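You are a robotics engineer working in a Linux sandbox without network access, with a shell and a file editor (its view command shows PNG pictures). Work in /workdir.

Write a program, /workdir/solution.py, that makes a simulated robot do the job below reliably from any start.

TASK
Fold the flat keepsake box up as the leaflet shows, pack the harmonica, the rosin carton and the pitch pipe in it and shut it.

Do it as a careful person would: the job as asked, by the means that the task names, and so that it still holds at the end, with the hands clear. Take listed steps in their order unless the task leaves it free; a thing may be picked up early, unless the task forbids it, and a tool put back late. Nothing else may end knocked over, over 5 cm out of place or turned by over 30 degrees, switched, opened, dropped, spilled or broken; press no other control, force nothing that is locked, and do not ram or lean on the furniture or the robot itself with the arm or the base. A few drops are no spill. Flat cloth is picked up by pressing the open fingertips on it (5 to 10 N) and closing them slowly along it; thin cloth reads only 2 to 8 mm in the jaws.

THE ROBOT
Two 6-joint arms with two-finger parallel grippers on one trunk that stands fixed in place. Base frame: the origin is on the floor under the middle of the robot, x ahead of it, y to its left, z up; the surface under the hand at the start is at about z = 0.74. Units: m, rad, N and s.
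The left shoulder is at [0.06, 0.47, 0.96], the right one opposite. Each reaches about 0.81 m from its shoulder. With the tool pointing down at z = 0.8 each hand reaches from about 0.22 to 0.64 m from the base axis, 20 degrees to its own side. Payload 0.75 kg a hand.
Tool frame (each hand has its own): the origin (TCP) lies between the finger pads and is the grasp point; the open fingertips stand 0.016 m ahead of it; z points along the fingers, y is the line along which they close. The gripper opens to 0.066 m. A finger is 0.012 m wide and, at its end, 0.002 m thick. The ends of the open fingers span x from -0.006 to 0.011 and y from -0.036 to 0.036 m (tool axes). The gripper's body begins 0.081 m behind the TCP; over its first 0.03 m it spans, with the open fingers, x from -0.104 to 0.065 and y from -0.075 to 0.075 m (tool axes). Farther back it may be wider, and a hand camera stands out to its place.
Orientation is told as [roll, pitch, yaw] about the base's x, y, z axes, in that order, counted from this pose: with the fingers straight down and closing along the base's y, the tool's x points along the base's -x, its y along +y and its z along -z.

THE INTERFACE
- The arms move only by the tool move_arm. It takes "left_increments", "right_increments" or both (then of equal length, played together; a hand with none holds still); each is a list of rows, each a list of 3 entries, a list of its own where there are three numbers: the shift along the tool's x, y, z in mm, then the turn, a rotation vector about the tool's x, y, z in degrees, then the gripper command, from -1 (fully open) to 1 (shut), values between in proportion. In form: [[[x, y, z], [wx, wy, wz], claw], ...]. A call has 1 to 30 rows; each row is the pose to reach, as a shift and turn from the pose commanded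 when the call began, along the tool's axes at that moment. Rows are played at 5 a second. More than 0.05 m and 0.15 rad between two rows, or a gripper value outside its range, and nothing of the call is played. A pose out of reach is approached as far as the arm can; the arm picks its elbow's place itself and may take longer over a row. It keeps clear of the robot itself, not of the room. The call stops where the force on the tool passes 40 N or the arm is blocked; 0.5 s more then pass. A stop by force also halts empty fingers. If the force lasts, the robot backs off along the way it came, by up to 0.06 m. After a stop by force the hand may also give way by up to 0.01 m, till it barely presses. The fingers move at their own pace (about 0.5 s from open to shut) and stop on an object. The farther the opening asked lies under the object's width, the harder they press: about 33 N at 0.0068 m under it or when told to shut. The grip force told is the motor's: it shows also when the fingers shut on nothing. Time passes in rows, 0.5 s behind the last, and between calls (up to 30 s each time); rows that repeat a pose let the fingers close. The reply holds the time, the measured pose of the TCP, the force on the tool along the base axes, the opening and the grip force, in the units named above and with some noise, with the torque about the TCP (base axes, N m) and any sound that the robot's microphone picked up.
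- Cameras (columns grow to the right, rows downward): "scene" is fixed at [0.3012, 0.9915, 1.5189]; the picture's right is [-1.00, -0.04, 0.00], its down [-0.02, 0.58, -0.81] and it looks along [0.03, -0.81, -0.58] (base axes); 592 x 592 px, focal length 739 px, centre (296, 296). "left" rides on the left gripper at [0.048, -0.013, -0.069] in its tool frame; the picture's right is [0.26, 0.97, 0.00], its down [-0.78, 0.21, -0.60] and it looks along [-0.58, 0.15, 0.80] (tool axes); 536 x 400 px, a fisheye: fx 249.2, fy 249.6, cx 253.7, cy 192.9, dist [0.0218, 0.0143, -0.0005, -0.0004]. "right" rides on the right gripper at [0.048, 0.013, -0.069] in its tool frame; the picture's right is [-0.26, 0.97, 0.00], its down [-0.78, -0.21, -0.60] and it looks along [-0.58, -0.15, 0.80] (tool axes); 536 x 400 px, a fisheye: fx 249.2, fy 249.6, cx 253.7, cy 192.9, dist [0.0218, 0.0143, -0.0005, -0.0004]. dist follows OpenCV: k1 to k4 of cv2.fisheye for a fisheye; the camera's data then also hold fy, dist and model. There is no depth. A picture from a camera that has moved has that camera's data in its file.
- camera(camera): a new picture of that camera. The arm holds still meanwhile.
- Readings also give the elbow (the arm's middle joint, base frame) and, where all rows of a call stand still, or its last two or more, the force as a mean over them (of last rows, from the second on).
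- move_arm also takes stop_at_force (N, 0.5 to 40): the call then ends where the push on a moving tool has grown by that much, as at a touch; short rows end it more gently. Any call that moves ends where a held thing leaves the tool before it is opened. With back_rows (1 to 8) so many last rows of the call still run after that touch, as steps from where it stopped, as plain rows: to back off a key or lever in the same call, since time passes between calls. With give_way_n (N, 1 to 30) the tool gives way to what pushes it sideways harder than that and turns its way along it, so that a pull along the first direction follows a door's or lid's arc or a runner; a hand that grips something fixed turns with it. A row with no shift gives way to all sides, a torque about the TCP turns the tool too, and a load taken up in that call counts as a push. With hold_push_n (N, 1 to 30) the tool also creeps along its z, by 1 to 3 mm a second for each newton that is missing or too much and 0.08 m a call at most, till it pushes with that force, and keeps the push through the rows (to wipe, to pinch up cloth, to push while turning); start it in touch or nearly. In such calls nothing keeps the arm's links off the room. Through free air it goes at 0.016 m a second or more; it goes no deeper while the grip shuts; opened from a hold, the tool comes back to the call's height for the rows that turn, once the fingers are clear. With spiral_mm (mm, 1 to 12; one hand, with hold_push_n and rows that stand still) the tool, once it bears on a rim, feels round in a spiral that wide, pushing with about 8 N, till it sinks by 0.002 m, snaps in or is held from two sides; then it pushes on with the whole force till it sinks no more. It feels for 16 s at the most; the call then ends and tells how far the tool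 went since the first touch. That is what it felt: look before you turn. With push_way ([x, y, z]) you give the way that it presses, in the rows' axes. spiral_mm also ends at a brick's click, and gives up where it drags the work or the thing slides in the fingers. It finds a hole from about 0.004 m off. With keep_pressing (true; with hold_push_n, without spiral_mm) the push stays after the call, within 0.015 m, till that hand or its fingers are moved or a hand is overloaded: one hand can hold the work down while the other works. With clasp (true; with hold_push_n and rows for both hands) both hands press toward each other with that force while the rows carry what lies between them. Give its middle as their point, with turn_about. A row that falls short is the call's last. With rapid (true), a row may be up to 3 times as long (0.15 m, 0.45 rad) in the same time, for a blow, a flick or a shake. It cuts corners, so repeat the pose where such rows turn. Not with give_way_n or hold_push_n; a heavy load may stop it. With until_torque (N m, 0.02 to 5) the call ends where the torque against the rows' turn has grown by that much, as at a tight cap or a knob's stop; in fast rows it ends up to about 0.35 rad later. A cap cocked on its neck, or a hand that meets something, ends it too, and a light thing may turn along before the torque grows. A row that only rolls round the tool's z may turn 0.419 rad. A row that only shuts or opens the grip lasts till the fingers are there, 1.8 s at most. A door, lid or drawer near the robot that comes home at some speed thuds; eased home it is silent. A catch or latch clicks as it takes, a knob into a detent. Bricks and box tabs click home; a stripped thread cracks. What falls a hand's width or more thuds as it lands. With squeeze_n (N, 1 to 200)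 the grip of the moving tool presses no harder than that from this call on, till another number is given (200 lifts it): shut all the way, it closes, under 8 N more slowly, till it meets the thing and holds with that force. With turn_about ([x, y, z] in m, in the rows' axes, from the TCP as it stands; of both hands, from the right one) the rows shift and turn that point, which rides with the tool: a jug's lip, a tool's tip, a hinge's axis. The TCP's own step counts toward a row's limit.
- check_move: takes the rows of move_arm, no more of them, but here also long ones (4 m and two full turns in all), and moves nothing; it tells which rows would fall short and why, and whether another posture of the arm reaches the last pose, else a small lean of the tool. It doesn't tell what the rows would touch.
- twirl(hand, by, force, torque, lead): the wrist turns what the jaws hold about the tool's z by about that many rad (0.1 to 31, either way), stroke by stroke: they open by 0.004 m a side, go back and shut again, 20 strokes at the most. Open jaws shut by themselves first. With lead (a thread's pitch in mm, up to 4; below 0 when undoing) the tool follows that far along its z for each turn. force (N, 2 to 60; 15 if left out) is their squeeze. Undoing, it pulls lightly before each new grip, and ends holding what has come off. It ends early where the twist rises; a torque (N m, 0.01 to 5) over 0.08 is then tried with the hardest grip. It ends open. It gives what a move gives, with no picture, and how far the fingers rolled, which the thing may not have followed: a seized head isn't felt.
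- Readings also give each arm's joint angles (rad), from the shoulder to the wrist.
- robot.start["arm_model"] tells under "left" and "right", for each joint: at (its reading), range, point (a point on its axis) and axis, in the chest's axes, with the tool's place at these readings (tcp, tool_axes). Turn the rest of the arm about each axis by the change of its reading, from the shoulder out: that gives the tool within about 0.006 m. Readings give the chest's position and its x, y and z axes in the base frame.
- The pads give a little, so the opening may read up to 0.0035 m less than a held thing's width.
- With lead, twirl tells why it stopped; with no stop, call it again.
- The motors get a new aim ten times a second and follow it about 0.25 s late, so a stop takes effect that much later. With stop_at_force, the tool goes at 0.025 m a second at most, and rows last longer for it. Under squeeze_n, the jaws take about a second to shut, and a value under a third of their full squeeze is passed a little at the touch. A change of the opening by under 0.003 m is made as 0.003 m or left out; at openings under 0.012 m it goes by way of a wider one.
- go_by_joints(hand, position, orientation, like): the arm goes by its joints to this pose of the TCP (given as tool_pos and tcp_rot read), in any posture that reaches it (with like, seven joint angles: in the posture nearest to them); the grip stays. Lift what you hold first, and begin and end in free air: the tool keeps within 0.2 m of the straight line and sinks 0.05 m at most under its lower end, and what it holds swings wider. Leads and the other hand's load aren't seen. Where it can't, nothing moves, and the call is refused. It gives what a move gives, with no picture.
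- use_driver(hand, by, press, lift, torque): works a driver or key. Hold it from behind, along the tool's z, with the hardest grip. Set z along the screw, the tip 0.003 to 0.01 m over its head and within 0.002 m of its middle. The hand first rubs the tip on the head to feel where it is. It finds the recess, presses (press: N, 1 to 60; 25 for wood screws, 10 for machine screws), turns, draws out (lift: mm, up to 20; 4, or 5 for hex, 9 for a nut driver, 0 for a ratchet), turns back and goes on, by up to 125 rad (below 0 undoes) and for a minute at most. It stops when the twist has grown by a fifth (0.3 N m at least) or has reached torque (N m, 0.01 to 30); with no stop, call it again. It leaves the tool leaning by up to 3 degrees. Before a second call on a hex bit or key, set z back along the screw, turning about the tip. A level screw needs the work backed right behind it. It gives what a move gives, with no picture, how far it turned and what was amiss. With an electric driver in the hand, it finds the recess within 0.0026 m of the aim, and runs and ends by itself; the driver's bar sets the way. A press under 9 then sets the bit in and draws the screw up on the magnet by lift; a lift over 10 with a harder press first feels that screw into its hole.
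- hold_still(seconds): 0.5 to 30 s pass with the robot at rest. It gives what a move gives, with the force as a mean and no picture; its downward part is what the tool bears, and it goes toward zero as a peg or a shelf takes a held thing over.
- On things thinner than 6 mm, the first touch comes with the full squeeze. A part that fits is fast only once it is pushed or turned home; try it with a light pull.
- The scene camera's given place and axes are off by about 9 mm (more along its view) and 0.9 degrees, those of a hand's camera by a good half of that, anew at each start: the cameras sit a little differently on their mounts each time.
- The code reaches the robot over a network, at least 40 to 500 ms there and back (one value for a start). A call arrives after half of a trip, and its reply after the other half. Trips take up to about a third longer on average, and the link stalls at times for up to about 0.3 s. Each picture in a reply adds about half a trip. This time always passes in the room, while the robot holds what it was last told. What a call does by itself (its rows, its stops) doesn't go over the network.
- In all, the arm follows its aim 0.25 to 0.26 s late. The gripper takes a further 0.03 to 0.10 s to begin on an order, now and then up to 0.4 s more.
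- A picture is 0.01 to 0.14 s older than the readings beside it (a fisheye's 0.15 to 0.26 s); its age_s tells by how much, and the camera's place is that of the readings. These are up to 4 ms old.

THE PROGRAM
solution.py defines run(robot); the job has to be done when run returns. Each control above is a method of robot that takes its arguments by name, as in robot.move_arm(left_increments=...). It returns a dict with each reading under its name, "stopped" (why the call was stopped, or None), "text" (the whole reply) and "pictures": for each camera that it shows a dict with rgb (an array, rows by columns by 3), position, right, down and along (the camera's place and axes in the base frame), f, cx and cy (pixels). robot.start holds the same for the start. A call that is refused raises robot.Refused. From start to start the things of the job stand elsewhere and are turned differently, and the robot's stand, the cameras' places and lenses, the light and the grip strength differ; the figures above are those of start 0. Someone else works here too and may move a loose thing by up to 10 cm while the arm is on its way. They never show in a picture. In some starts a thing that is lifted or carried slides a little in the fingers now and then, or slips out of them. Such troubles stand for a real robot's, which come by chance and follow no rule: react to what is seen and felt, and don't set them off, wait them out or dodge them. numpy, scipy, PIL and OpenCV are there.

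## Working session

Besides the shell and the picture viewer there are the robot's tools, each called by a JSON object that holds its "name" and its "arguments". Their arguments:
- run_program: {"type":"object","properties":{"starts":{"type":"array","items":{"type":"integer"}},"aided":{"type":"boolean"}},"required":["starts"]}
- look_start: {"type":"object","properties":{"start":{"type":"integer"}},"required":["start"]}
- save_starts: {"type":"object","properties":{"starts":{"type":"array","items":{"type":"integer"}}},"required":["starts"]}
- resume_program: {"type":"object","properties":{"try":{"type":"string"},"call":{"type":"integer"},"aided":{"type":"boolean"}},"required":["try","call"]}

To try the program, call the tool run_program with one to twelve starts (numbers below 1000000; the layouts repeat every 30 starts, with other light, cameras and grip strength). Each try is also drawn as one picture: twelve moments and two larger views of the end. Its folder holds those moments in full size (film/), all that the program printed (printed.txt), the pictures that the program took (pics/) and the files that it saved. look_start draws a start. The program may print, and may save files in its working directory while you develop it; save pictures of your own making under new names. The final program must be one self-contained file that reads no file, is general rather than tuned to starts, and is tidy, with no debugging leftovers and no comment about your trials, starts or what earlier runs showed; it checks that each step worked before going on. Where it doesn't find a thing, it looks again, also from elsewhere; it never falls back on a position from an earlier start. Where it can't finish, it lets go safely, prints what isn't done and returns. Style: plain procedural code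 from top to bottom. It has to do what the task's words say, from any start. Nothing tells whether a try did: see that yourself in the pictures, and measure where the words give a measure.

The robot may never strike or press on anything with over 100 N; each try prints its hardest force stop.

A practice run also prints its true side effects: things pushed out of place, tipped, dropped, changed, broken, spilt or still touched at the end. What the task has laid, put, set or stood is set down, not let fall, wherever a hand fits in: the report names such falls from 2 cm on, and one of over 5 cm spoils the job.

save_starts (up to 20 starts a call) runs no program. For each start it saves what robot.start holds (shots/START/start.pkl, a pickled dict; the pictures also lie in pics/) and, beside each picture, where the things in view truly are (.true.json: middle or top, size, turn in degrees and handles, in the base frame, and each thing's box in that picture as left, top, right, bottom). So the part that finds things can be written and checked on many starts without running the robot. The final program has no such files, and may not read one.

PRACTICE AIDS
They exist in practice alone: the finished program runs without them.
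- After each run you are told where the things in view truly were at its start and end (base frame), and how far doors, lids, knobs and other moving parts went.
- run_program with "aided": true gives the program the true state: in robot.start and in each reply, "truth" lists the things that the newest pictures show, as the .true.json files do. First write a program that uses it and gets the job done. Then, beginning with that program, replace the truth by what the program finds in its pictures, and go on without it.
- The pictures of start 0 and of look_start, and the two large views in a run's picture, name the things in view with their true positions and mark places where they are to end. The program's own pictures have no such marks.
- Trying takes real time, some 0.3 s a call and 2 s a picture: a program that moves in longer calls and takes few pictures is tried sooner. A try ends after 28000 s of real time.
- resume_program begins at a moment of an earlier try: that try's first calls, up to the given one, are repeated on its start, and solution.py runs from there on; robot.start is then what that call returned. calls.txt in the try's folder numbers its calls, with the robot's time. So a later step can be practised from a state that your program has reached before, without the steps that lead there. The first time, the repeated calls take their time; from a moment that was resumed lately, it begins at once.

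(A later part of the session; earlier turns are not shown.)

```bash
cd /workdir; cat src/3cal.py; cat dev/tail.py; cat dev/off.py; cat dev/x1.py; cat dev/mk.sh
```

```text
def finger_edges(opening):
    """Points on the fingers' outline in tool axes, each with a point farther along it and one inside."""
    tip, heel = np.array([[9.84, 0, 16], [0.07, 0, 16]]) / 1000
    edges = [(heel, np.array([-18, 4.97, -34]) / 1000, np.linspace(0.06, 0.8, 12)),
             (tip + 0.00189 * EY, np.array([15.9, 14.88, -14]) / 1000, np.linspace(0.1, 0.9, 12))]
    if opening > 0.06:
        edges.append((tip, heel, np.linspace(0.2, 0.8, 5)))
    points = np.array([[a + (b - a) * share, a + (b - a) * (share + 0.01), [0.002, 0.004, 0]]
                       for a, b, shares in edges for share in shares]) + [-0.0013, opening / 2, 0]
    return np.vstack([points, points * [1, -1, 1]]).transpose(1, 0, 2)


def fit_mount(hand, views):
    """Find how the camera really sits on the gripper, from the dark fingers seen against the card."""
    eye, axes = ARM[hand]['mount']
    cameras = [dict(view, eye=eye, axes=axes, light=view['rgb'][..., :2].sum(2)) for view in views]
    outlines = [finger_edges(view['opening']) for view in views]

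    def measure(camera, outline, window):
        edge, ahead, inside = project(camera, outline)
        out = unit((ahead - edge)[:, ::-1] * [1, -1])
        out *= np.sign(((edge - inside) * out).sum(1))[:, None]
        offsets = np.arange(-window - 1, window + 1.01, 0.25)
        light = sample(camera['light'], edge[:, None] + offsets[:, None] * out[:, None])
        rise = light[:, 8:] - light[:, :-8]
        weight = np.maximum(rise - 0.5 * rise.max(1, keepdims=True), 0) + 1e-9
        return edge + (weight @ offsets[4:-4] / weight.sum(1))[:, None] * out, out, rise.max(1) > 40

    def residuals(x):
        return np.concatenate([((project(nudged(camera, x), outline[0]) - seen) * out).sum(1)[found]
                               for camera, outline, (seen, out, found) in zip(cameras, outlines, marks)])

    best = (-1, None)
    for shift in np.vstack([ZERO, np.eye(3), -np.eye(3), [-1, 0, 1.5]]):
        x = np.r_[0.007 * shift, ZERO]
        for window in (20, 10, 4, 3):
            marks = [measure(nudged(camera, x), outline, window) for camera, outline in zip(cameras, outlines)]
            x = adjust(residuals, x, np.repeat([0.02, 0.012], 3), max(window / 5, 0.5), 4)[0]
        best = max(best, ((abs(residuals(x)) < 0.6).sum(), x), key=lambda entry: entry[0])
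    camera = nudged(cameras[0], best[1])
    ARM[hand]['mount'] = camera['eye'], camera['axes']
    return best[0] / sum(outline.shape[1] for outline in outlines)


def fit_arms(fits):
    """Find both arms' joint offsets and places, and the blank's pose, from views of the blank."""
    pose = np.median([fit['pose'] for fit in fits], 0)

    def camera(fit, x):
        hand = fit['view']['hand']
        x = x[3:18] if hand == 'left' else x[18:]
        p, R, _ = forward(hand, fit['view']['q'] + x[:6])
        eye, axes = ARM[hand]['mount']
        turn = matrix(x[12:])
        return dict(fit['view'], eye=p + x[6:9] + R @ (x[9:12] + turn @ eye), axes=R @ turn @ axes)

    def residuals(x):
        return np.concatenate([misses(camera(fit, x), pose + x[:3], FLAT, fit['edges'])[fit['edges']['found']]
                               for fit in fits])

    spread = np.r_[0.03, 0.03, 5, np.tile(np.repeat([0.03, 0.03, 0.004, 0.0015, 0.01], 3), 2)]
    x = np.zeros(33)
    for scale in (30, 8, 2, 1):
        x = adjust(residuals, x, spread, scale)[0]
    miss = np.median(abs(residuals(x)))
    BOX.update(pose=pose + x[:3], folds=dict(FLAT))
    for hand, own in zip(HANDS, (x[3:18], x[18:])):
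        arm = ARM[hand]
        eye, axes = arm['mount']
        arm.update(offsets=own[:6], base=own[6:9], mount=(own[9:12] + matrix(own[12:]) @ eye, matrix(own[12:]) @ axes))
        p, R, _ = forward(hand, arm['wanted'] + arm['offsets'])
        arm['aim'] = p + arm['base'], R
    return miss


def first_sight():
    """Find the flat blank roughly, from where the right hand stands or else from elsewhere."""
    view = make_view('right', NOW['reply']['pictures']['right'])
    mask_fingers(view, 14)
    guess_yellows(view, (0.2, -0.55), (0.55, 0.2))
    for x, y in ((0.36, -0.2), (0.4, -0.05), (0.36, -0.35), (0.45, -0.2), (0.3, -0.1)):
        for _ in range(2):
            fit = find_blank(view, np.array([0.37, -0.13, 0]), 0.26, np.arange(-60, 61, 4))
            learn_yellows(fit)
        if fit['share'] > 0.7:
            return fit['pose']
        park('left')
        point_camera('right', np.array([x - 0.05, y, TABLE + 0.38]), np.array([x, y, TABLE]), EY)
        view = take_view('right')
        guess_yellows(view, (0.2, -0.55), (0.55, 0.2))
    raise RuntimeError('the flat box was not found')


def survey_blank(hand, tour):
    """Views of the blank from many postures: (u, v) looked at, the eye's offset and height, its turn."""
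    toward = 1 if hand == 'left' else -1
    fits = []
    for u, v, du, dv, height, turn in tour:
        point_camera(hand, at(u + du, v + toward * dv, height), at(u, v, 0), rot(UP, toward * turn) @ EY, (1,), 0.09)
        view = take_view(hand)
        if not fits:
            guess_yellows(view, BOX['pose'][:2] - 0.25, BOX['pose'][:2] + 0.25)
            learn_yellows(find_blank(view, BOX['pose'], 0.13, np.arange(-30, 31, 3)))
        fit = find_blank(view, BOX['pose'], 0.13, np.arange(-30, 31, 3))
        if fit['share'] > 0.65:
            fits.append(fit)
            BOX['pose'] = fit['pose']
    return fits


def calibrate():
    """Measure cameras and joints against the flat blank, since the motors' readings are degrees off."""
    BOX.update(pose=first_sight(), folds=dict(FLAT))
    tours = dict(
        right=[(0, -0.05, -0.05, 0, 0.33, 0), (0.1, 0.1, -0.12, 0.06, 0.22, -40), (0, 0.15, 0, 0.14, 0.2, -90),
               (-0.08, 0.1, 0.1, 0.04, 0.2, -100), (-0.03, -0.25, 0.08, -0.05, 0.2, -70), (0, -0.28, -0.04, -0.12, 0.2, 0),
               (0.05, -0.12, -0.1, 0.03, 0.19, 80), (0, 0.12, 0.02, 0.1, 0.22, 95), (0, 0.1, 0, 0.02, 0.2, 45),
               (0, -0.05, 0, 0.04, 0.3, 0)],
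        left=[(0, 0.08, -0.03, 0.08, 0.32, 0), (0.1, 0.13, -0.12, 0.08, 0.2, -40), (0, 0.15, 0, 0.13, 0.19, -90),
              (-0.08, 0.13, 0.08, 0.08, 0.2, -100), (0, 0.16, -0.04, 0.02, 0.2, -60), (0, 0.15, -0.06, 0.15, 0.2, 0),
              (0.03, 0.15, -0.03, 0.12, 0.19, 80), (-0.04, 0.15, 0.03, 0.04, 0.22, 95), (0, 0.1, 0, 0.1, 0.27, 40)])
    park('left')
    fits = []
    for hand, sign, v in (('right', -1, -0.1), ('left', 1, 0.12)):
        for shift in (0, -0.05, 0.05):
            point_camera(hand, at(0, v + shift, 0.15), at(0, v + shift - sign * 0.02, 0), sign * box_axes()[0], (1,))
            views = []
            for opening in (OPEN, 0.05, 0.033):
                stay(hand, opening, 3)
                views.append(take_view(hand))
            if fit_mount(hand, views) > 0.7:
                break
        mask_fingers(views[0], 4)
        own = survey_blank(hand, tours[hand])
        if len(own) < 6:
            own += survey_blank(hand, [(u, v, du, dv + 0.03, height + 0.08, turn + 15)
                                       for u, v, du, dv, height, turn in tours[hand]])
        if len(own) < 4:
            raise RuntimeError(f'the {hand} camera does not see the flat box well enough')
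        fits += own
        if hand == 'right':
            park(hand)
    miss = fit_arms(fits)
    note('calibrated', miss, np.array([f['share'] for f in fits]).round(2), BOX['pose'], *[(np.degrees(ARM[h]['offsets']), ARM[h]['base'] * 1000) for h in HANDS])


# ================================================================ development only
import pickle, time, sys
np.set_printoptions(suppress=True, precision=3, linewidth=220)
LOG = []; TR = {}; T0 = time.time()
NAMES = {'left': 'far', 'right': 'near'}
def dname(n):
    n = n.replace('flat keepsake box ', '').replace('lid flap', 'flap').replace(' lid wing', ' wing')
    return n.replace('left', 'far').replace('right', 'near')
class Count:
    def __init__(s, robot, n=0): s.r = robot; s.n = n; s.start = robot.start; s.Refused = robot.Refused; s.keep(robot.start)
    def keep(s, r): TR.update({dname(x['name']): x for x in r.get('truth', [])})
    def __getattr__(s, k):
        f = getattr(s.r, k)
        def g(**kw):
            s.n += 1; r = f(**kw); s.keep(r)
            odd = [l[:170] for l in r['text'].split('\n') if l and not re.match('clock|left_|right_|chest|stops so|left joints|right joints|stopped: None', l)] if k != 'camera' else []
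            if odd: say('   ODD', s.n, odd, [r.get(h + '_ft_force') for h in HANDS])
            return r
        return g
def say(*a):
    with open('notes.txt', 'a') as f: print(*a, file=f)
def note(*a):
    say('[%d %ds %ds]' % (NOW['robot'].n, NOW['reply']['clock'], time.time() - T0), *['%.3f' % x if isinstance(x, float) else x for x in a])
def true_state():
    b = TR.get('flat keepsake box')
    return b and (np.r_[b['centre'][:2], (b['yaw']) % 360 - 180], {k: round(v['now']) for k, v in TR.items() if abs(v.get('now', 0)) > 0.5})
_make_view = make_view
def make_view(hand, picture):
    v = _make_view(hand, picture)
    LOG.append(dict(hand=hand, n=NOW['robot'].n, picture=dict(picture, rgb=cv2.imencode('.png', picture['rgb'])[1]), reply={k: x for k, x in NOW['reply'].items() if k != 'pictures'},
                    arm={k: x for k, x in ARM[hand].items() if k != 'free'}, box=pickle.loads(pickle.dumps(BOX)), truth=dict(TR), tag=NOW.get('tag')))
    with open('log.pkl', 'ab') as f: pickle.dump(LOG.pop(), f)
    return v
def ck(name):
    pickle.dump((ARM, BOX, {k: v for k, v in NOW.items() if k != 'robot'}, TR, NOW['robot'].n), open('ck_%s.pkl' % name, 'wb')); note('CHECKPOINT', name)
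def resume(robot, run, name):
    a, b, c, t, n = pickle.load(open('/workdir/runs/%s/ck_%s.pkl' % (run, name), 'rb')); ARM.update(a); BOX.update(b); NOW.update(c); TR.update(t); NOW['robot'] = Count(robot, n)
import sys,pickle,json,glob,time,os
import numpy as np, cv2
from PIL import Image
np.set_printoptions(suppress=True,precision=2,linewidth=200)
src=''.join(open(f).read() for f in sorted(glob.glob('/workdir/src/[1-8]*.py')))
exec(compile(src,'main','exec'),globals())
class Rob:
    def __init__(s,st): s.start=st
def shot(i):
    st=pickle.load(open(f'/workdir/shots/{i}/start.pkl','rb')); tr={t['name'].replace('flat keepsake box ',''):t for c in ('scene','left','right') for t in json.load(open(f'/workdir/shots/{i}/pics/000_{c}.true.json'))['things']}
    set_up(Rob(st)); return st,tr
def wrap(a): return (a+180)%360-180
def draw(fit,label=''):
    v=fit['view']; im=np.clip(v['rgb'],0,255).astype(np.uint8).copy(); im[ARM[v['hand']]['free']==0]//=2; e=fit['edges']
    P=project(v,placed(fit['pose'],fit['folds'],e['flat'],e['panel']))
    for p,g in zip(P,e['found']): cv2.circle(im,(int(round(p[0])),int(round(p[1]))),1,(0,255,255) if g else (255,0,0),-1)
    im=im[::-1,::-1].copy(); cv2.putText(im,label,(5,15),0,0.55,(0,255,0),2); return im
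def sheet(ims,cols,scale=0.7,out='/workdir/v/a.png'):
    ims=[cv2.resize(i,None,fx=scale,fy=scale,interpolation=cv2.INTER_AREA) for i in ims]; ims+=[ims[0]*0]*(-len(ims)%cols)
    Image.fromarray(np.vstack([np.hstack(ims[i:i+cols]) for i in range(0,len(ims),cols)])).save(out)
def load(run):
    out=[]
    with open(f'/workdir/runs/{run}/log.pkl','rb') as f:
        while True:
            try: out.append(pickle.load(f))
            except EOFError: return out
def viewof(e,cal=None,margin=4):
    h=e['hand']; ARM[h]=dict(e['arm']); NOW['reply']=e['reply']; BOX.clear(); BOX.update(e['box'])
    if cal: ARM[h].update({k:cal[h][k] for k in ('offsets','base','mount','yellows')})
    v=make_view(h,dict(e['picture'],rgb=cv2.imdecode(e['picture']['rgb'],1))); mask_fingers(v,margin); return v
def ckof(run,name): return pickle.load(open(f'/workdir/runs/{run}/ck_{name}.pkl','rb'))
def run(robot):
    set_up(Count(robot)); calibrate(); ck('cal'); h='left'
    for eye,tg,ac in (((0.3,0.2,0.38),(0.33,0.19),EY),((0.42,0.22,0.36),(0.55,0.19),EY),((0.4,0.36,0.36),(0.45,0.25),EX),((0.4,0.2,0.36),(0.45,0.08),EX)):
        NOW['tag']='items'; point_camera(h,np.array(eye)+TABLE*UP,np.r_[tg,TABLE],ac,(1,)); take_view(h)
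    note('surveyed'); park(h); stay(h,free=True); P=where(h); note('err',(P-np.array([0.3,0.3,0.98]))*1000)
    p0,R0=ARM[h]['command']
    r=NOW['robot'].move_arm(left_increments=[[[-40*k,0,0],[0,0,0],-1] for k in range(1,11)]); note(r['left_tool_pos'],p0)
    r=NOW['robot'].move_arm(left_increments=[[[40*k,0,0],[0,0,0],-1] for k in range(1,9)]); note(r['left_tool_pos'])
#!/bin/bash
cd /workdir; cat src/[1-8]*.py dev/tail.py dev/$1.py > solution.py; python3 -m pyflakes solution.py 2>/dev/null | head; python3 -m py_compile solution.py
```

```bash
cd /workdir; cat dev/prim.py
```

```text
def claw(w): return float(np.clip(1-w/0.033,-1,1))
def tipat(s,w): return np.array([0.0037,s*w/2,0.016])
def ang(name): return ang('inner wall')+ang('wall top') if name=='inner' else truth().get(name,{}).get('now',89 if 'side' in name else 0)
def ff(h): return S['last'][h+'_finger_force']
def liftoff(h,dz=0.08):
    go(h,tippos(h)+[0,0,0.008],step=0.003); go(h,tippos(h)+[0,0,dz])
def drag(h,c1,th1,at=(0,-0.04),N=16):
    B,th=frame(); R=lambda t: down(rot('z',t)@[0,1,0]); P=B(*at,0.003)
    travel(h,P+[0,0,0.06],R(th),-1); go(h,P+[0,0,0.012],free=True); settle(h,1); go(h,P,step=0.004); press(h,N)
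    P0=tippos(h); P1=np.r_[c1,0.743]+rot('z',th1)@[*at,0]+(P0-P)*[1,1,0]; d=P1-P; L=np.linalg.norm(d); n=int(max(L/0.012,abs(th1-th)/3,2))+1
    F=-EZ*N+d/L*0.35*N
    play({h:[(P+d*k-R(th+(th1-th)*k)@TIP,R(th+(th1-th)*k),-1,F) for k in np.linspace(0,1,n+1)]}); show(h,'drag'); print(angles())
    liftoff(h); print(angles(snap(h)))
sn=lambda a: np.sin(np.radians(a)); cs=lambda a: np.cos(np.radians(a))
def solve(h,p,R):
    a=S[h]; m=a['m']; d=p-R[:,2]*0.2-m['pt'][0]
    for q6 in (0,2,-2):
        q,ok=ik(m,p-a['base'],R,[np.arctan2(d[1],d[0])*m['ax'][0][2]+m['at'][0]-np.arctan2(*(m['tcp']-m['pt'][0])[1::-1])*m['ax'][0][2],0.5,1.3,0,1.3,q6])
        q[5]=(q[5]+np.pi)%(2*np.pi)-np.pi; q,ok=ik(m,p-a['base'],R,q)
        if ok and q[4]>0.1 and abs(q[3])<2: return q
    raise Exception('no solution %s %s %s'%(h,p*1000,q))
def travel(h,p,R,g=None,tip=TIP,clear=0.83):
    a=S[h]; g=a['g'] if g is None else g; p=np.array(p,float); here=tippos(h,tip); z=max(clear,here[2],p[2])
    rows=path(h,[(np.r_[here[:2],z],None)],a['g'],tip); q0=ik(a['m'],rows[-1][0]-a['base'],rows[-1][1],a['qd']+a['dq'])[0]; top=np.r_[p[:2],z]; q1=solve(h,top-R@tip,R)
    n=int(np.abs((q1-q0)*[1.5,1.5,1.5,1,1,1]).max()/0.12)+1
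    for k in np.arange(1,n+1)/n:
        pp,RR,_=fk(a['m'],q0+(q1-q0)*k); pp=pp+a['base']; pp[2]=max(pp[2],z-(RR@tip)[2]); rows.append((pp,RR,g))
    rows+=[(x-R@tip,RR,g) for x,RR,g in line((top,R),(p,R),g)]
    return play({h:rows},True)
def bear(h,rows,T=27,**kw):
    a=S[h]; r=play({h:[(p,R,g,F-EZ*a['N'],at) for p,R,g,F,at in rows]},**kw)
    if r['stopped'] and 'force' in r['stopped']: a['hit']=True
    a['N']=np.clip(a['N']+(-5 if r['stopped'] and 'force' in r['stopped'] else np.clip(0.7*min(T-r[h+'_ft_force'][2],34-np.linalg.norm(r[h+'_ft_force'])),-7,7)),5,50)
    return abs(T-r[h+'_ft_force'][2])<4
def stroke(h,hinge,nrm,s,W,rest,amax,name,tmax=50,first=False,dmax=0.046):
    B,th=frame(); P=B(*hinge,0.003); n=rot('z',th)@[*nrm,0]
    RR=lambda t: rot(np.cross(n,EZ),t)@down(s*n)
    row=lambda t,w,g=None,A=0,D=0: (Q-n*D+EZ*0.002*sn(max(t,0))-RR(t)@tipat(-s,w),RR(t),claw(w if g is None else g),-n*A,tipat(-s,w))
    st=lambda: ' [a%.0f in%.0f c%.0f w%.0f f%.0f z%.0f]'%(ang(name),(tippos(h,tipat(-s,width(h)))-frame()[0](*hinge,0.003))@n*1000,(frame()[0](*hinge,0.003)-P)@n*1000,width(h)*1000,ff(h),S['last'][h+'_ft_force'][2])
    d=min(dmax,W-0.003,0.066-W*cs(rest)-0.003*sn(rest)-0.006); Q=P-n*d; w=0.066; out=tipat(s,w); inn=tipat(-s,w); t=0; msg='%s rest %.0f d %.0f'%(name,rest,d*1000); S[h]['N']=22; S[h]['hit']=False
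    travel(h,Q+[0,0,0.06],RR(0),-1,inn,0.80)
    if rest<8:
        E=Q+n*w; E[2]=0.74; t=-6
        go(h,E+[0,0,0.012],RR(t),g=-1,tip=out,free=True); settle(h,1)
        go(h,E,tip=out,step=0.004); play({h:[(E-RR(t)@out,RR(t),-1,-EZ*x,out) for x in (6,12,18,24)]}); z0=tippos(h,out)[2]; Q[2]=z0+0.003; t=-2.2
        for i in range(12):
            firm=bear(h,[row(t,w)]*2); e=(tippos(h,out)[2]-z0)*1000
            if 0.25<e<0.9 and firm: break
            t+=0.4 if e<=0.25 else (0.55-e)/1.15
    else:
        go(h,Q+[0,0,0.008],RR(0),g=-1,tip=inn,step=0.008,free=True); go(h,Q,tip=inn,step=0.004); press(h,16)
        for i in range(5):
            if bear(h,[row(t,w)]*2): break
    Q[2]=tippos(h,inn)[2]; msg+=st(); t0=t; moved=0.006
    low=lambda t: d*cs(t)+0.003+W*cs(min(86+6*(t>=tmax),amax-t))
    for i in range(40):
        w=width(h); done=w<low(t)+0.002 or (moved<0.0007 and w<0.0655)
        if done and t>=tmax or S[h]['hit']: break
        if rest<20 and t>t0 and moved>0.005: msg+=' LOST'; break
        ts=[t]*2
        if done or t>t0: ts=np.linspace(t,min(tmax,t+6),4)[1:]; t=ts[-1]
        aim=max(w-0.008,low(t)); bear(h,[row(x,max(aim,w-moved),aim) for x in ts],squeeze_n=11 if rest<25 else 15); moved=max(w-width(h),0)
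        if t==tmax or 23<t<29: msg+=' t%d'%t+st()
    w=width(h); D=0
    if d>0.03 and not S[h]['hit']:
        end=(d*sn(180-amax)+0.003)/sn(180-amax+t)
        for i in range(8):
            x=max(end,w-0.005); bear(h,[row(t,y,A=5,D=D) for y in np.linspace(w,x,3)],squeeze_n=30); w=x
            o=tippos(h,tipat(s,width(h)))-P; o=np.array([o@n,o[2]-(Q[2]-P[2])]); a=np.degrees(np.arctan2(o[1],o[0])+np.arcsin(0.003/np.hypot(*o))); msg+=' a~%.0f r%.0f'%(a,np.hypot(*o)*1000)+st()
            if a>amax-1 or S[h]['hit']: break
            if x==end: D+=0.001; end-=0.003
    Q=tippos(h,tipat(-s,width(h)))-EZ*0.002*sn(t); w=width(h); t1=min(t,12); S[h]['N']=20
    bear(h,[row(t+(t1-t)*x,min(0.066,w+0.004+(0.066-w)*x)) for x in np.linspace(0,1,12)[1:]])
    go(h,tippos(h,inn)+[0,0,0.008],tip=inn,step=0.003); go(h,tippos(h,inn)+[0,0,0.07],tip=inn); print(msg,angles())
def pump(h,hinge,nrm,s,W,goal,name,amax=None,**kw):
    amax=amax or goal/0.66+20
    for k in range(9):
        rest=ang(name)
        if rest>goal-4: break
        stroke(h,hinge,nrm,s,W,rest,amax,name,first=k==0,**kw); snap(h)
    print('end',angles())

def shift(h,c1,th1,su=1,v=0.0):
    B,th=frame(); a=ang('left side' if su>0 else 'right side'); u=su*(0.093+0.03*cs(a)); z=0.032
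    R=lambda t: down(rot('z',t)@[-1,0,0]); P=B(u,v,z)
    travel(h,P+[0,0,0.05],R(th),claw(0.045)); go(h,P,step=0.012,free=True); settle(h,1); stay(h,1,5,squeeze_n=12)
    P1=np.r_[c1,0.74]+rot('z',th1)@[u,v,z]; go(h,P1,R(th1),step=0.012,free=True); settle(h,1); stay(h,claw(0.03),3); go(h,P1+[0,0,0.05]); print('shifted',angles(snap(h)))
def pin(h,u,v,R,T=16,z=0.003):
    B,th=frame(); P=B(u,v,z)
    travel(h,P+[0,0,0.04],R,1); go(h,P+[0,0,0.012],free=True); settle(h,1); go(h,P+[0,0,0.001],step=0.004); press(h,12); S[h]['N']=16; a=S[h]['aim']
    for i in range(5):
        if bear(h,[a+(1,0*EZ,TIP)]*2,T): break
def reachable(h,poses):
    try: q=solve(h,poses[0][0]-poses[0][1]@TIP,poses[0][1])
    except Exception: return False
    for p,R in poses:
        q,ok=ik(S[h]['m'],p-R@TIP,R,q)
        if not ok or abs(q[5])>2.95: return False
    return True
def ear(h,su,sv,bmax=152):
    B,th=frame(); side='left' if su>0 else 'right'; name=side+(' front' if sv>0 else ' back')+' ear'; b0=ang(name); sa=ang(side+' side')
    U=rot('z',th)@[su,0,0]; V=rot('z',th)@[0,sv,0]; H=B(su*(0.0915+0.04*cs(sa)),sv*0.0932,0.031)
    def pose(b,s):
        d=V*cs(b)-U*sn(b); return H+d*0.038-U*0.04*cs(sa)*min(1,b/60),down(s*np.cross(EZ,d))
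    bs=np.linspace(b0,bmax,int((bmax-b0)/7)+2)
    s=[s for s in (1,-1) if reachable(h,[pose(b,s) for b in bs])][0]; p,R=pose(b0,s)
    travel(h,p+EZ*0.04,R,claw(0.04),clear=0.815); go(h,p,step=0.012,free=True); settle(h,1); stay(h,1,4,squeeze_n=30); msg='%s %.0f s%d w%.1f'%(name,b0,s,width(h)*1000)
    def st():
        p,R=true_pose(h); y=s*R[:,1]; d=np.cross(y,EZ); return ' [%.0f/%.0f side%.0f w%.1f e%s]'%(ang(name),np.degrees(np.arctan2(-d@U,d@V)),ang(side+' side'),width(h)*1000,(p-S[h]['aim'][0])*1000)
    for part in np.array_split(bs,3):
        play({h:path(h,[pose(b,s) for b in part])}); msg+=st()
    play({h:path(h,[pose(b,s) for b in np.linspace(bmax,88,9)])}); stay(h,claw(0.02),2); go(h,pose(88,s)[0]+EZ*0.04); print(msg,angles())
e2=lambda a: np.array([cs(a),sn(a)])
def roll(h,s=1,u0=-0.01):
    B,th=frame(); V=rot('z',th)@[0,1,0]; O=B(u0,0.0967,0.0015); X=lambda p: O+V*p[0]+EZ*p[1]; f0=ang('inner'); g0=ang('front wall')
    RR=lambda lam: rot(np.cross(EZ,V),lam)@rot(V,-min(22,(40-lam)*0.7))@down(s*V)
    def row(h1,f,dv=0):
        psi=h1+f; E=0.051*e2(h1)+0.0067*e2(h1+f*0.3)+0.0492*e2(psi); T=E-0.012*e2(max(psi,75))+0.003*e2(max(psi,75)-90)+[dv,0]
        lam=np.clip((262-psi)*0.55,-3,40); w=np.clip((0.003-T[0])/cs(lam),0.008,0.066) if h1>=88 else np.clip((psi-70)*0.0007,0,0.05)
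        return X(T)-RR(lam)@tipat(-s,w),RR(lam),claw(w),(V*cs(psi+90)+EZ*sn(psi+90))*3*(dv==0)-EZ*np.clip((f-110)*0.4,0,9),tipat(-s,w)
    p,R,g,F,at=row(g0,f0,0.015); travel(h,p+R@TIP+EZ*0.04+V*0.01,R,1); go(h,p+R@TIP,step=0.01,free=True); settle(h,1); bias=S[h]['bias'].copy()
    way=[(g0+14*k,f0+27*k) for k in (0,0.25,0.5,0.75,1)]+[(x,f0+27) for x in np.linspace(g0+20,90,14)]+[(90,x) for x in np.arange(f0+33,180,6)]+[(90,180)]
    for i in range(0,len(way),3):
        rows=[row(*x) for x in way[i:i+3]]; r=play({h:rows},way[i][1]<100,squeeze_n=200); p,R=true_pose(h)
        if way[i][1]>90: print('%.0f %.0f:'%way[i:i+3][-1],'%.0f %.0f %.0f'%(ang('front wall'),ang('wall top'),ang('inner wall')),'ears %.0f %.0f sides %.0f'%(ang('left front ear'),ang('right front ear'),ang('left side')),'err',(p-S[h]['aim'][0])*1000,'w%.0f f%.0f'%(width(h)*1000,ff(h)),r[h+'_ft_force'],truth()['flat keepsake box']['centre'])
        if i%9==0: snap(h)
    play({h:[rows[-1][:2]+(1,)+rows[-1][3:]]*4}); print(angles(),width(h)); snap(h); S[h]['bias']=bias
def clamp(h,side=0):
    B,th=frame(); V=rot('z',th)@[0,1,0]; R=rot(V,-side)@down(V); P=B(0,0.0935,0.028)
    travel(h,P+[0,0,0.05],R,claw(0.04)); go(h,P,step=0.012,free=True); settle(h,1); stay(h,1,5,(0,0,-4),squeeze_n=25)
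def unclamp(h):
    stay(h,claw(0.04),3); go(h,tippos(h)+[0,0,0.06])
def crimp(h,su):
    B,th=frame(); side='left' if su>0 else 'right'; name=side+' back ear'; b0=ang(name); sa=ang(side+' side')
    U=rot('z',th)@[su,0,0]; V=rot('z',th)@[0,-1,0]; H=B(su*(0.0915+0.04*cs(sa)),-0.0932,0.028)
    def pose(b,s):
        d=V*cs(b)-U*sn(b); g=min(42,(180-b)*0.5); y=U*cs(g)-V*sn(g); T=H+d*0.036+(-V*sn(b)-U*cs(b))*-0.002
        w=np.clip(((H-T)@U+0.002+0.016*sn(g))/cs(g),0.003,0.066); return T+y*w/2,down(s*y),claw(w)
    bs=np.linspace(b0-18,180,18)
    s=[s for s in (1,-1) if reachable(h,[pose(b,s)[:2] for b in bs])][0]; p,R,g=pose(bs[0],s)
    travel(h,p+EZ*0.04,R,g,clear=0.815); go(h,p,step=0.012,free=True); settle(h,1); msg='%s %.0f s%d'%(name,b0,s)
    for part in np.array_split(bs,3):
        play({h:path(h,[pose(b,s) for b in part])},squeeze_n=30); msg+=' [%.0f/%.0f w%.0f f%.0f]'%(ang(name),part[-1],width(h)*1000,ff(h))
    stay(h,1,3); msg+=' [%.0f w%.0f f%.0f]'%(ang(name),width(h)*1000,ff(h))
    play({h:path(h,[pose(b,s) for b in bs[::-2]])}); go(h,pose(bs[1],s)[0]+EZ*0.04); print(msg,angles())
def lidpt(b,T,r,off=0): return np.array([-0.0965,0.0015])+0.051*e2(180-b)+r*e2(180-T)+off*e2(270-T)
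def lidst(): return ' '.join('%s=%.0f'%(k,ang(n)) for k,n in (('bw','back wall'),('lid','lid'),('flap','lid flap'),('lw','left lid wing'),('rw','right lid wing'),('be','left back ear'),('ls','left side'),('wt','wall top')))+' %s %s %s'%tuple(truth()['flat keepsake box'][k] for k in ('centre','yaw','tilt'))
def lidlift(h):
    B,th=frame(); U=rot('z',th)@[1,0,0]; wa=ang('left lid wing')
    pose=lambda T: (B(0.087+0.028*cs(wa),*lidpt(T,T,0.065,-0.02)),rot(U,-T*0.4)@down(-U))
    p,R=pose(0); travel(h,p+EZ*0.05,R,claw(0.035)); go(h,p,step=0.012,free=True); settle(h,1); stay(h,1,4,squeeze_n=20); snap('scene')
    for Ts in np.array_split(np.linspace(0,94,19),4): play({h:path(h,[pose(T) for T in Ts])}); print('lift',Ts[-1],lidst(),(true_pose(h)[0]-S[h]['aim'][0])*1000,width(h))
    snap('scene')
    play({h:path(h,[pose(T) for T in np.linspace(94,55,7)])}); stay(h,claw(0.03),3); p,R=pose(55); go(h,p+rot(U,-45)@EZ*0.05); print('lifted',lidst())
def stop(h):
    B,th=frame(); U=rot('z',th)@[1,0,0]; V=rot('z',th)@[0,1,0]; R=rot(U,-50)@down(U); P=B(0,0.1025,0.038)
    travel(h,P+V*0.02+EZ*0.02,R,1); go(h,P,step=0.008,free=True); settle(h,1)
def shut(h,upto=180):
    B,th=frame(); U=rot('z',th)@[1,0,0]; T0=ang('back wall')+ang('lid')
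    def pose(T,r=None,off=0.005):
        r=r or np.interp(T,[55,88],[0.15,0.06]); return B(0,*lidpt(min(T,90),T,r,off)),rot(U,np.clip(155-T,10,min(80,36+T)))@down(U)
    p,R=pose(T0,0.22,0.04); travel(h,p,R,1,clear=0.74+lidpt(T0,T0,0.183,-0.042)[1]+0.06); go(h,*pose(T0,off=0.03),free=True); settle(h,1)
    for Ts in np.array_split(np.arange(T0,upto+0.1,3),13):
        r=play({h:path(h,[pose(T) for T in Ts])},True); print('push %.0f'%Ts[-1],lidst(),(true_pose(h)[0]-S[h]['aim'][0])*1000)
        if Ts[0]<=140<=Ts[-1]+3: snap('scene'); ck('half')
class Count:
    def __init__(s,robot,n=0): s.r=robot; s.n=n; s.start=robot.start
    def __getattr__(s,k):
        f=getattr(s.r,k)
        def g(**kw): s.n+=1; return f(**kw)
        return g
def ck(name):
    pickle.dump(({k:v for k,v in S.items() if k not in('robot','log','lidframe')},S['robot'].n),open('ck_%s.pkl'%name,'wb')); print('CHECKPOINT',name,S['robot'].n)
def resume(robot,run,name):
    st,n=pickle.load(open('/workdir/runs/%s/ck_%s.pkl'%(run,name),'rb')); S.update(st); S['robot']=Count(robot,n); S['log']=[]
def shut2(h):
    B,th=frame(); U=rot('z',th)@[1,0,0]; V=rot('z',th)@[0,1,0]; T0=ang('back wall')+ang('lid'); bw=lambda T: np.interp(T,[0,90],[0,90])
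    def pose(T,r=0.145,off=0.004,u=0.0,gam=0,w=0):
        e=V*cs(180-T)+EZ*sn(180-T); R=rot(e,gam)@rot(U,np.clip(160-T,15,min(70,36+T)))@down(U)
        return B(u,*lidpt(bw(T),T,r,off))+R[:,1]*w/2,R,claw(w)
    p,R,g=pose(T0,0.22,0.04); travel(h,p,R,1,clear=0.74+lidpt(T0,T0,0.183,-0.042)[1]+0.06); go(h,*pose(T0,off=0.03),free=True); settle(h,1)
    def run(tag,poses):
        play({h:path(h,poses)},True); print(tag,lidst(),(true_pose(h)[0]-S[h]['aim'][0])*1000)
    for Ts in np.array_split(np.arange(T0,120.1,3),3): run('push %.0f'%Ts[-1],[pose(T) for T in Ts])
    ck('up')
    run('open',[pose(120,u=0.056,w=0.066)]); run('tilt',[pose(120,u=0.056,w=0.066,gam=22)]); snap('scene')
    run('126',[pose(126,u=0.056,w=0.066,gam=22)])
    for u in (0.04,0.03,0.022): run('in',[pose(126,u=u,w=0.066,gam=22)])
    snap('scene'); snap('left')
    for T in range(132,153,5): run('T%d'%T,[pose(T-2.5,u=0.022,w=0.066,gam=22),pose(T,u=0.022,w=0.066,gam=22)])
    snap('scene'); run('out',[pose(152,u=0.04,w=0.066,gam=22)]); run('off',[pose(152,u=0.04,w=0.066,gam=22,off=0.04)]); ck('entered'); snap('scene')
    liftoff('left',0.02); go('left',tippos('left')+V*0.06+EZ*0.03)
    run('closed',[pose(152,off=0.04)])
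    for T in (155,160,165,170): run('T%d'%T,[pose(T-2.5),pose(T)])
    ck('down'); snap('left')
    for N in (3,6,10,15): press(h,N,2); print(N,lidst())
    run('home',[pose(180,off=0.002)]); press(h,10,2); print(lidst())
def both(ways,F=None,free=True):
    ps={h:path(h,w) for h,w in ways.items()}; n=max(len(p) for p in ps.values())
    return play({h:[p[min(len(p)-1,int((i+1)*len(p)/n-1e-9))]+((F[h],) if F else ()) for i in range(n)] for h,p in ps.items()},free)
def shutposes():
    B,th=frame(); U=rot('z',th)@[1,0,0]; V=rot('z',th)@[0,1,0]
    def pose(T,r=0.14,off=0.004,u=0.0,gam=0,w=0):
        e=V*cs(180-T)+EZ*sn(180-T); R=rot(e,-gam)@rot(U,np.clip(160-T,15,min(70,36+T)))@down(U)
        return B(u,*lidpt(min(T,90),T,r,off))-R[:,1]*w/2,R,claw(w)
    def wing(T,u): return B(u,*lidpt(90,T,0.135,-0.024)),rot(np.cross(EZ,U*cs(54)+V*sn(54)),54)@down(U*sn(54)-V*cs(54)),1
    return pose,wing,U,V
def shut3():
    h='right'; pose,wing,U,V=shutposes(); T0=ang('back wall')+ang('lid')
    p,R,g=pose(T0,0.22,0.04); travel(h,p,R,1,clear=0.74+lidpt(T0,T0,0.183,-0.042)[1]+0.06); go(h,*pose(T0,off=0.03),free=True); settle(h,1)
    def run(tag,poses,lp=None,F=None):
        both(dict(right=poses,left=lp) if lp else dict(right=poses),F); print(tag,lidst(),*[(true_pose(k)[0]-S[k]['aim'][0])*1000 for k in HANDS])
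    for Ts in np.array_split(np.arange(T0,118.1,3),3): run('push %.0f'%Ts[-1],[pose(T) for T in Ts])
    ck('up'); go('left',tippos('left')+V*0.03+EZ*0.02); p,R,g=wing(120,0.12); go('left',p+V*0.07+U*0.005,R); go('left',p,free=True)
    st=lambda T,u,off=0.004: pose(T,u=0.061-u,w=0.066,gam=22,off=off)
    run('open',[pose(120,u=-0.056,w=0.066),st(120,0.117)]); snap('scene')
    run('near',[st(120,0.105)],[wing(120,0.105)]); F={'right':U*5,'left':-U*5}
    for u in (0.09,0.08): run('in',[st(120,u)],[wing(120,u)],F)
    snap('scene'); snap('left'); snap('right')
    for T in range(128,153,8): run('T%d'%T,[st(T-4,0.08),st(T,0.08)],[wing(T-4,0.08),wing(T,0.08)],F)
    snap('scene'); run('out',[st(152,0.105)],[wing(152,0.105)]); run('off',[st(152,0.105,0.04)],[wing(152,0.125)]); snap('scene'); ck('entered')
    go('left',tippos('left')+V*0.08+EZ*0.03); snap('left'); pose,wing,U,V=shutposes()
    run('closed',[pose(152,off=0.04)])
    for T in (155,160,165,170): run('T%d'%T,[pose(T-2.5),pose(T)])
    ck('down'); snap('left')
    for N in (3,6,10,15): press(h,N,2); print(N,lidst())
    run('home',[pose(180,off=0.002)]); press(h,10,2); print(lidst())
def rimpin():
    B,th=frame(); U=rot('z',th)@[1,0,0]; pin('left',0,0.093,rot(U,-45)@down(U),14,0.056)
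def pushup(T0):
    h='right'; pose,wing,U,V=shutposes()
    p,R,g=pose(T0,0.22,0.04); travel(h,p,R,1,clear=0.74+lidpt(T0,T0,0.183,-0.042)[1]+0.06); go(h,*pose(T0,off=0.03),free=True); settle(h,1)
    for Ts in np.array_split(np.arange(T0,121.1,3),3): play({h:path(h,[pose(T) for T in Ts])},True); print('push %.0f'%Ts[-1],lidst())
def pack(name,u,v,w,N):
    h='left'; it=truth()[name]; B,th=frame(); c=np.array(it['centre']); U=rot('z',th)@[1,0,0]; dst=B(u,v,0.0085)
    d=rot('z',it['yaw'])@[0,1,0] if name!='pitch pipe' else U; c[2]=0.745; tilt=16
    opts=[(s,k) for s in (1,-1) for k in (1,-1) if reachable(h,[(c,rot(s*k*d,-tilt*s)@down(s*k*d))]) and reachable(h,[(dst,rot(s*U,-tilt*s)@down(s*U))])]
    s,k=min(opts,key=lambda o: np.cross(o[1]*d,EZ)@[0,-1,0]*-1+0.1*o[0]); R=rot(k*d,-tilt)@down(s*k*d); R1=rot(U,-tilt)@down(s*U); print(name,opts,s,k)
    travel(h,c+EZ*0.06,R,claw(min(w+0.03,0.066)),clear=0.86); go(h,c+EZ*0.025,free=True); settle(h,1); snap(h); go(h,c,step=0.008); stay(h,1,6,squeeze_n=N); print('held',width(h),ff(h))
    travel(h,dst+EZ*0.075,R1,clear=0.85); settle(h,1); print('carried',width(h),truth()[name]['centre']); go(h,dst+EZ*0.012,step=0.012,free=True); go(h,dst,step=0.004); stay(h,claw(min(w+0.01,0.066)),3); go(h,dst+EZ*0.08); snap(h)
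    x=truth()[name]; print('put',rot('z',-th)@(x['centre']-B(0,0,0))*1000,x['yaw'],x['tilt'])
def shut4():
    h='right'; pose,wing,U,V=shutposes()
    def run(tag,poses,lp=None,F=None):
        both(dict(right=poses,left=lp) if lp else dict(right=poses),F); print(tag,lidst(),*[(true_pose(k)[0]-S[k]['aim'][0])*1000 for k in HANDS])
    st=lambda T,u,off=0.004: pose(T,u=0.061-u,w=0.066,gam=22,off=off)
    run('open',[pose(121,u=-0.056,w=0.066),st(121,0.117)]); ck('up')
    liftoff('left',0.02); p,R,g=wing(121,0.12); go('left',p+V*0.07+U*0.005,R); go('left',p,free=True); snap('scene')
    run('near',[st(121,0.105)],[wing(121,0.105)]); F={'right':U*5,'left':-U*5}
    for u in (0.09,0.08): run('in',[st(121,u)],[wing(121,u)],F)
    snap('scene'); snap('left'); snap('right')
    for T in range(128,153,8): run('T%d'%T,[st(T-4,0.08),st(T,0.08)],[wing(T-4,0.08),wing(T,0.08)],F)
    snap('scene'); run('out',[st(152,0.105)],[wing(152,0.105)]); run('off',[st(152,0.105,0.04)],[wing(152,0.125)]); snap('scene'); ck('entered')
    go('left',tippos('left')+V*0.08+EZ*0.03); snap('left')
    if ang('lid')<45: return
    pose,wing,U,V=shutposes(); run('closed',[pose(152,off=0.04)])
    for T in (155,160,165,170): run('T%d'%T,[pose(T-2.5),pose(T)])
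    ck('down'); snap('left')
    for N in (3,6,10,15): press(h,N,2); print(N,lidst())
    run('home',[pose(180,off=0.002)]); press(h,10,2); print(lidst())
def tuck():
    h='right'; pose,wing,U,V=shutposes(); B,th=frame(); R=rot(U,-56)@down(U)
    def run(tag,ways,free=False): both(ways,None,free); print(tag,lidst(),*[(true_pose(k)[0]-S[k]['aim'][0])*1000 for k in HANDS])
    run('ready',dict(right=[pose(152,off=0.03)],left=[(B(0,0.135,0.08),R,1)]),True); settle(h,1); settle('left',1)
    run('163',dict(right=[pose(T) for T in (154,158,161,163.5)],left=[(B(0,0.118,0.073),R,1)]),True); snap('left')
    go('left',B(0,0.079,0.073),step=0.008); print('tucked',lidst()); snap('scene')
    run('170',dict(right=[pose(T) for T in (165,167,169,171)])); go('left',B(0,0.13,0.08)); print('away',lidst())
    run('179',dict(right=[pose(T) for T in (173,175,177,179,180)]))
    for N in (5,10): press(h,N,2); print(N,lidst(),tippos(h))
```

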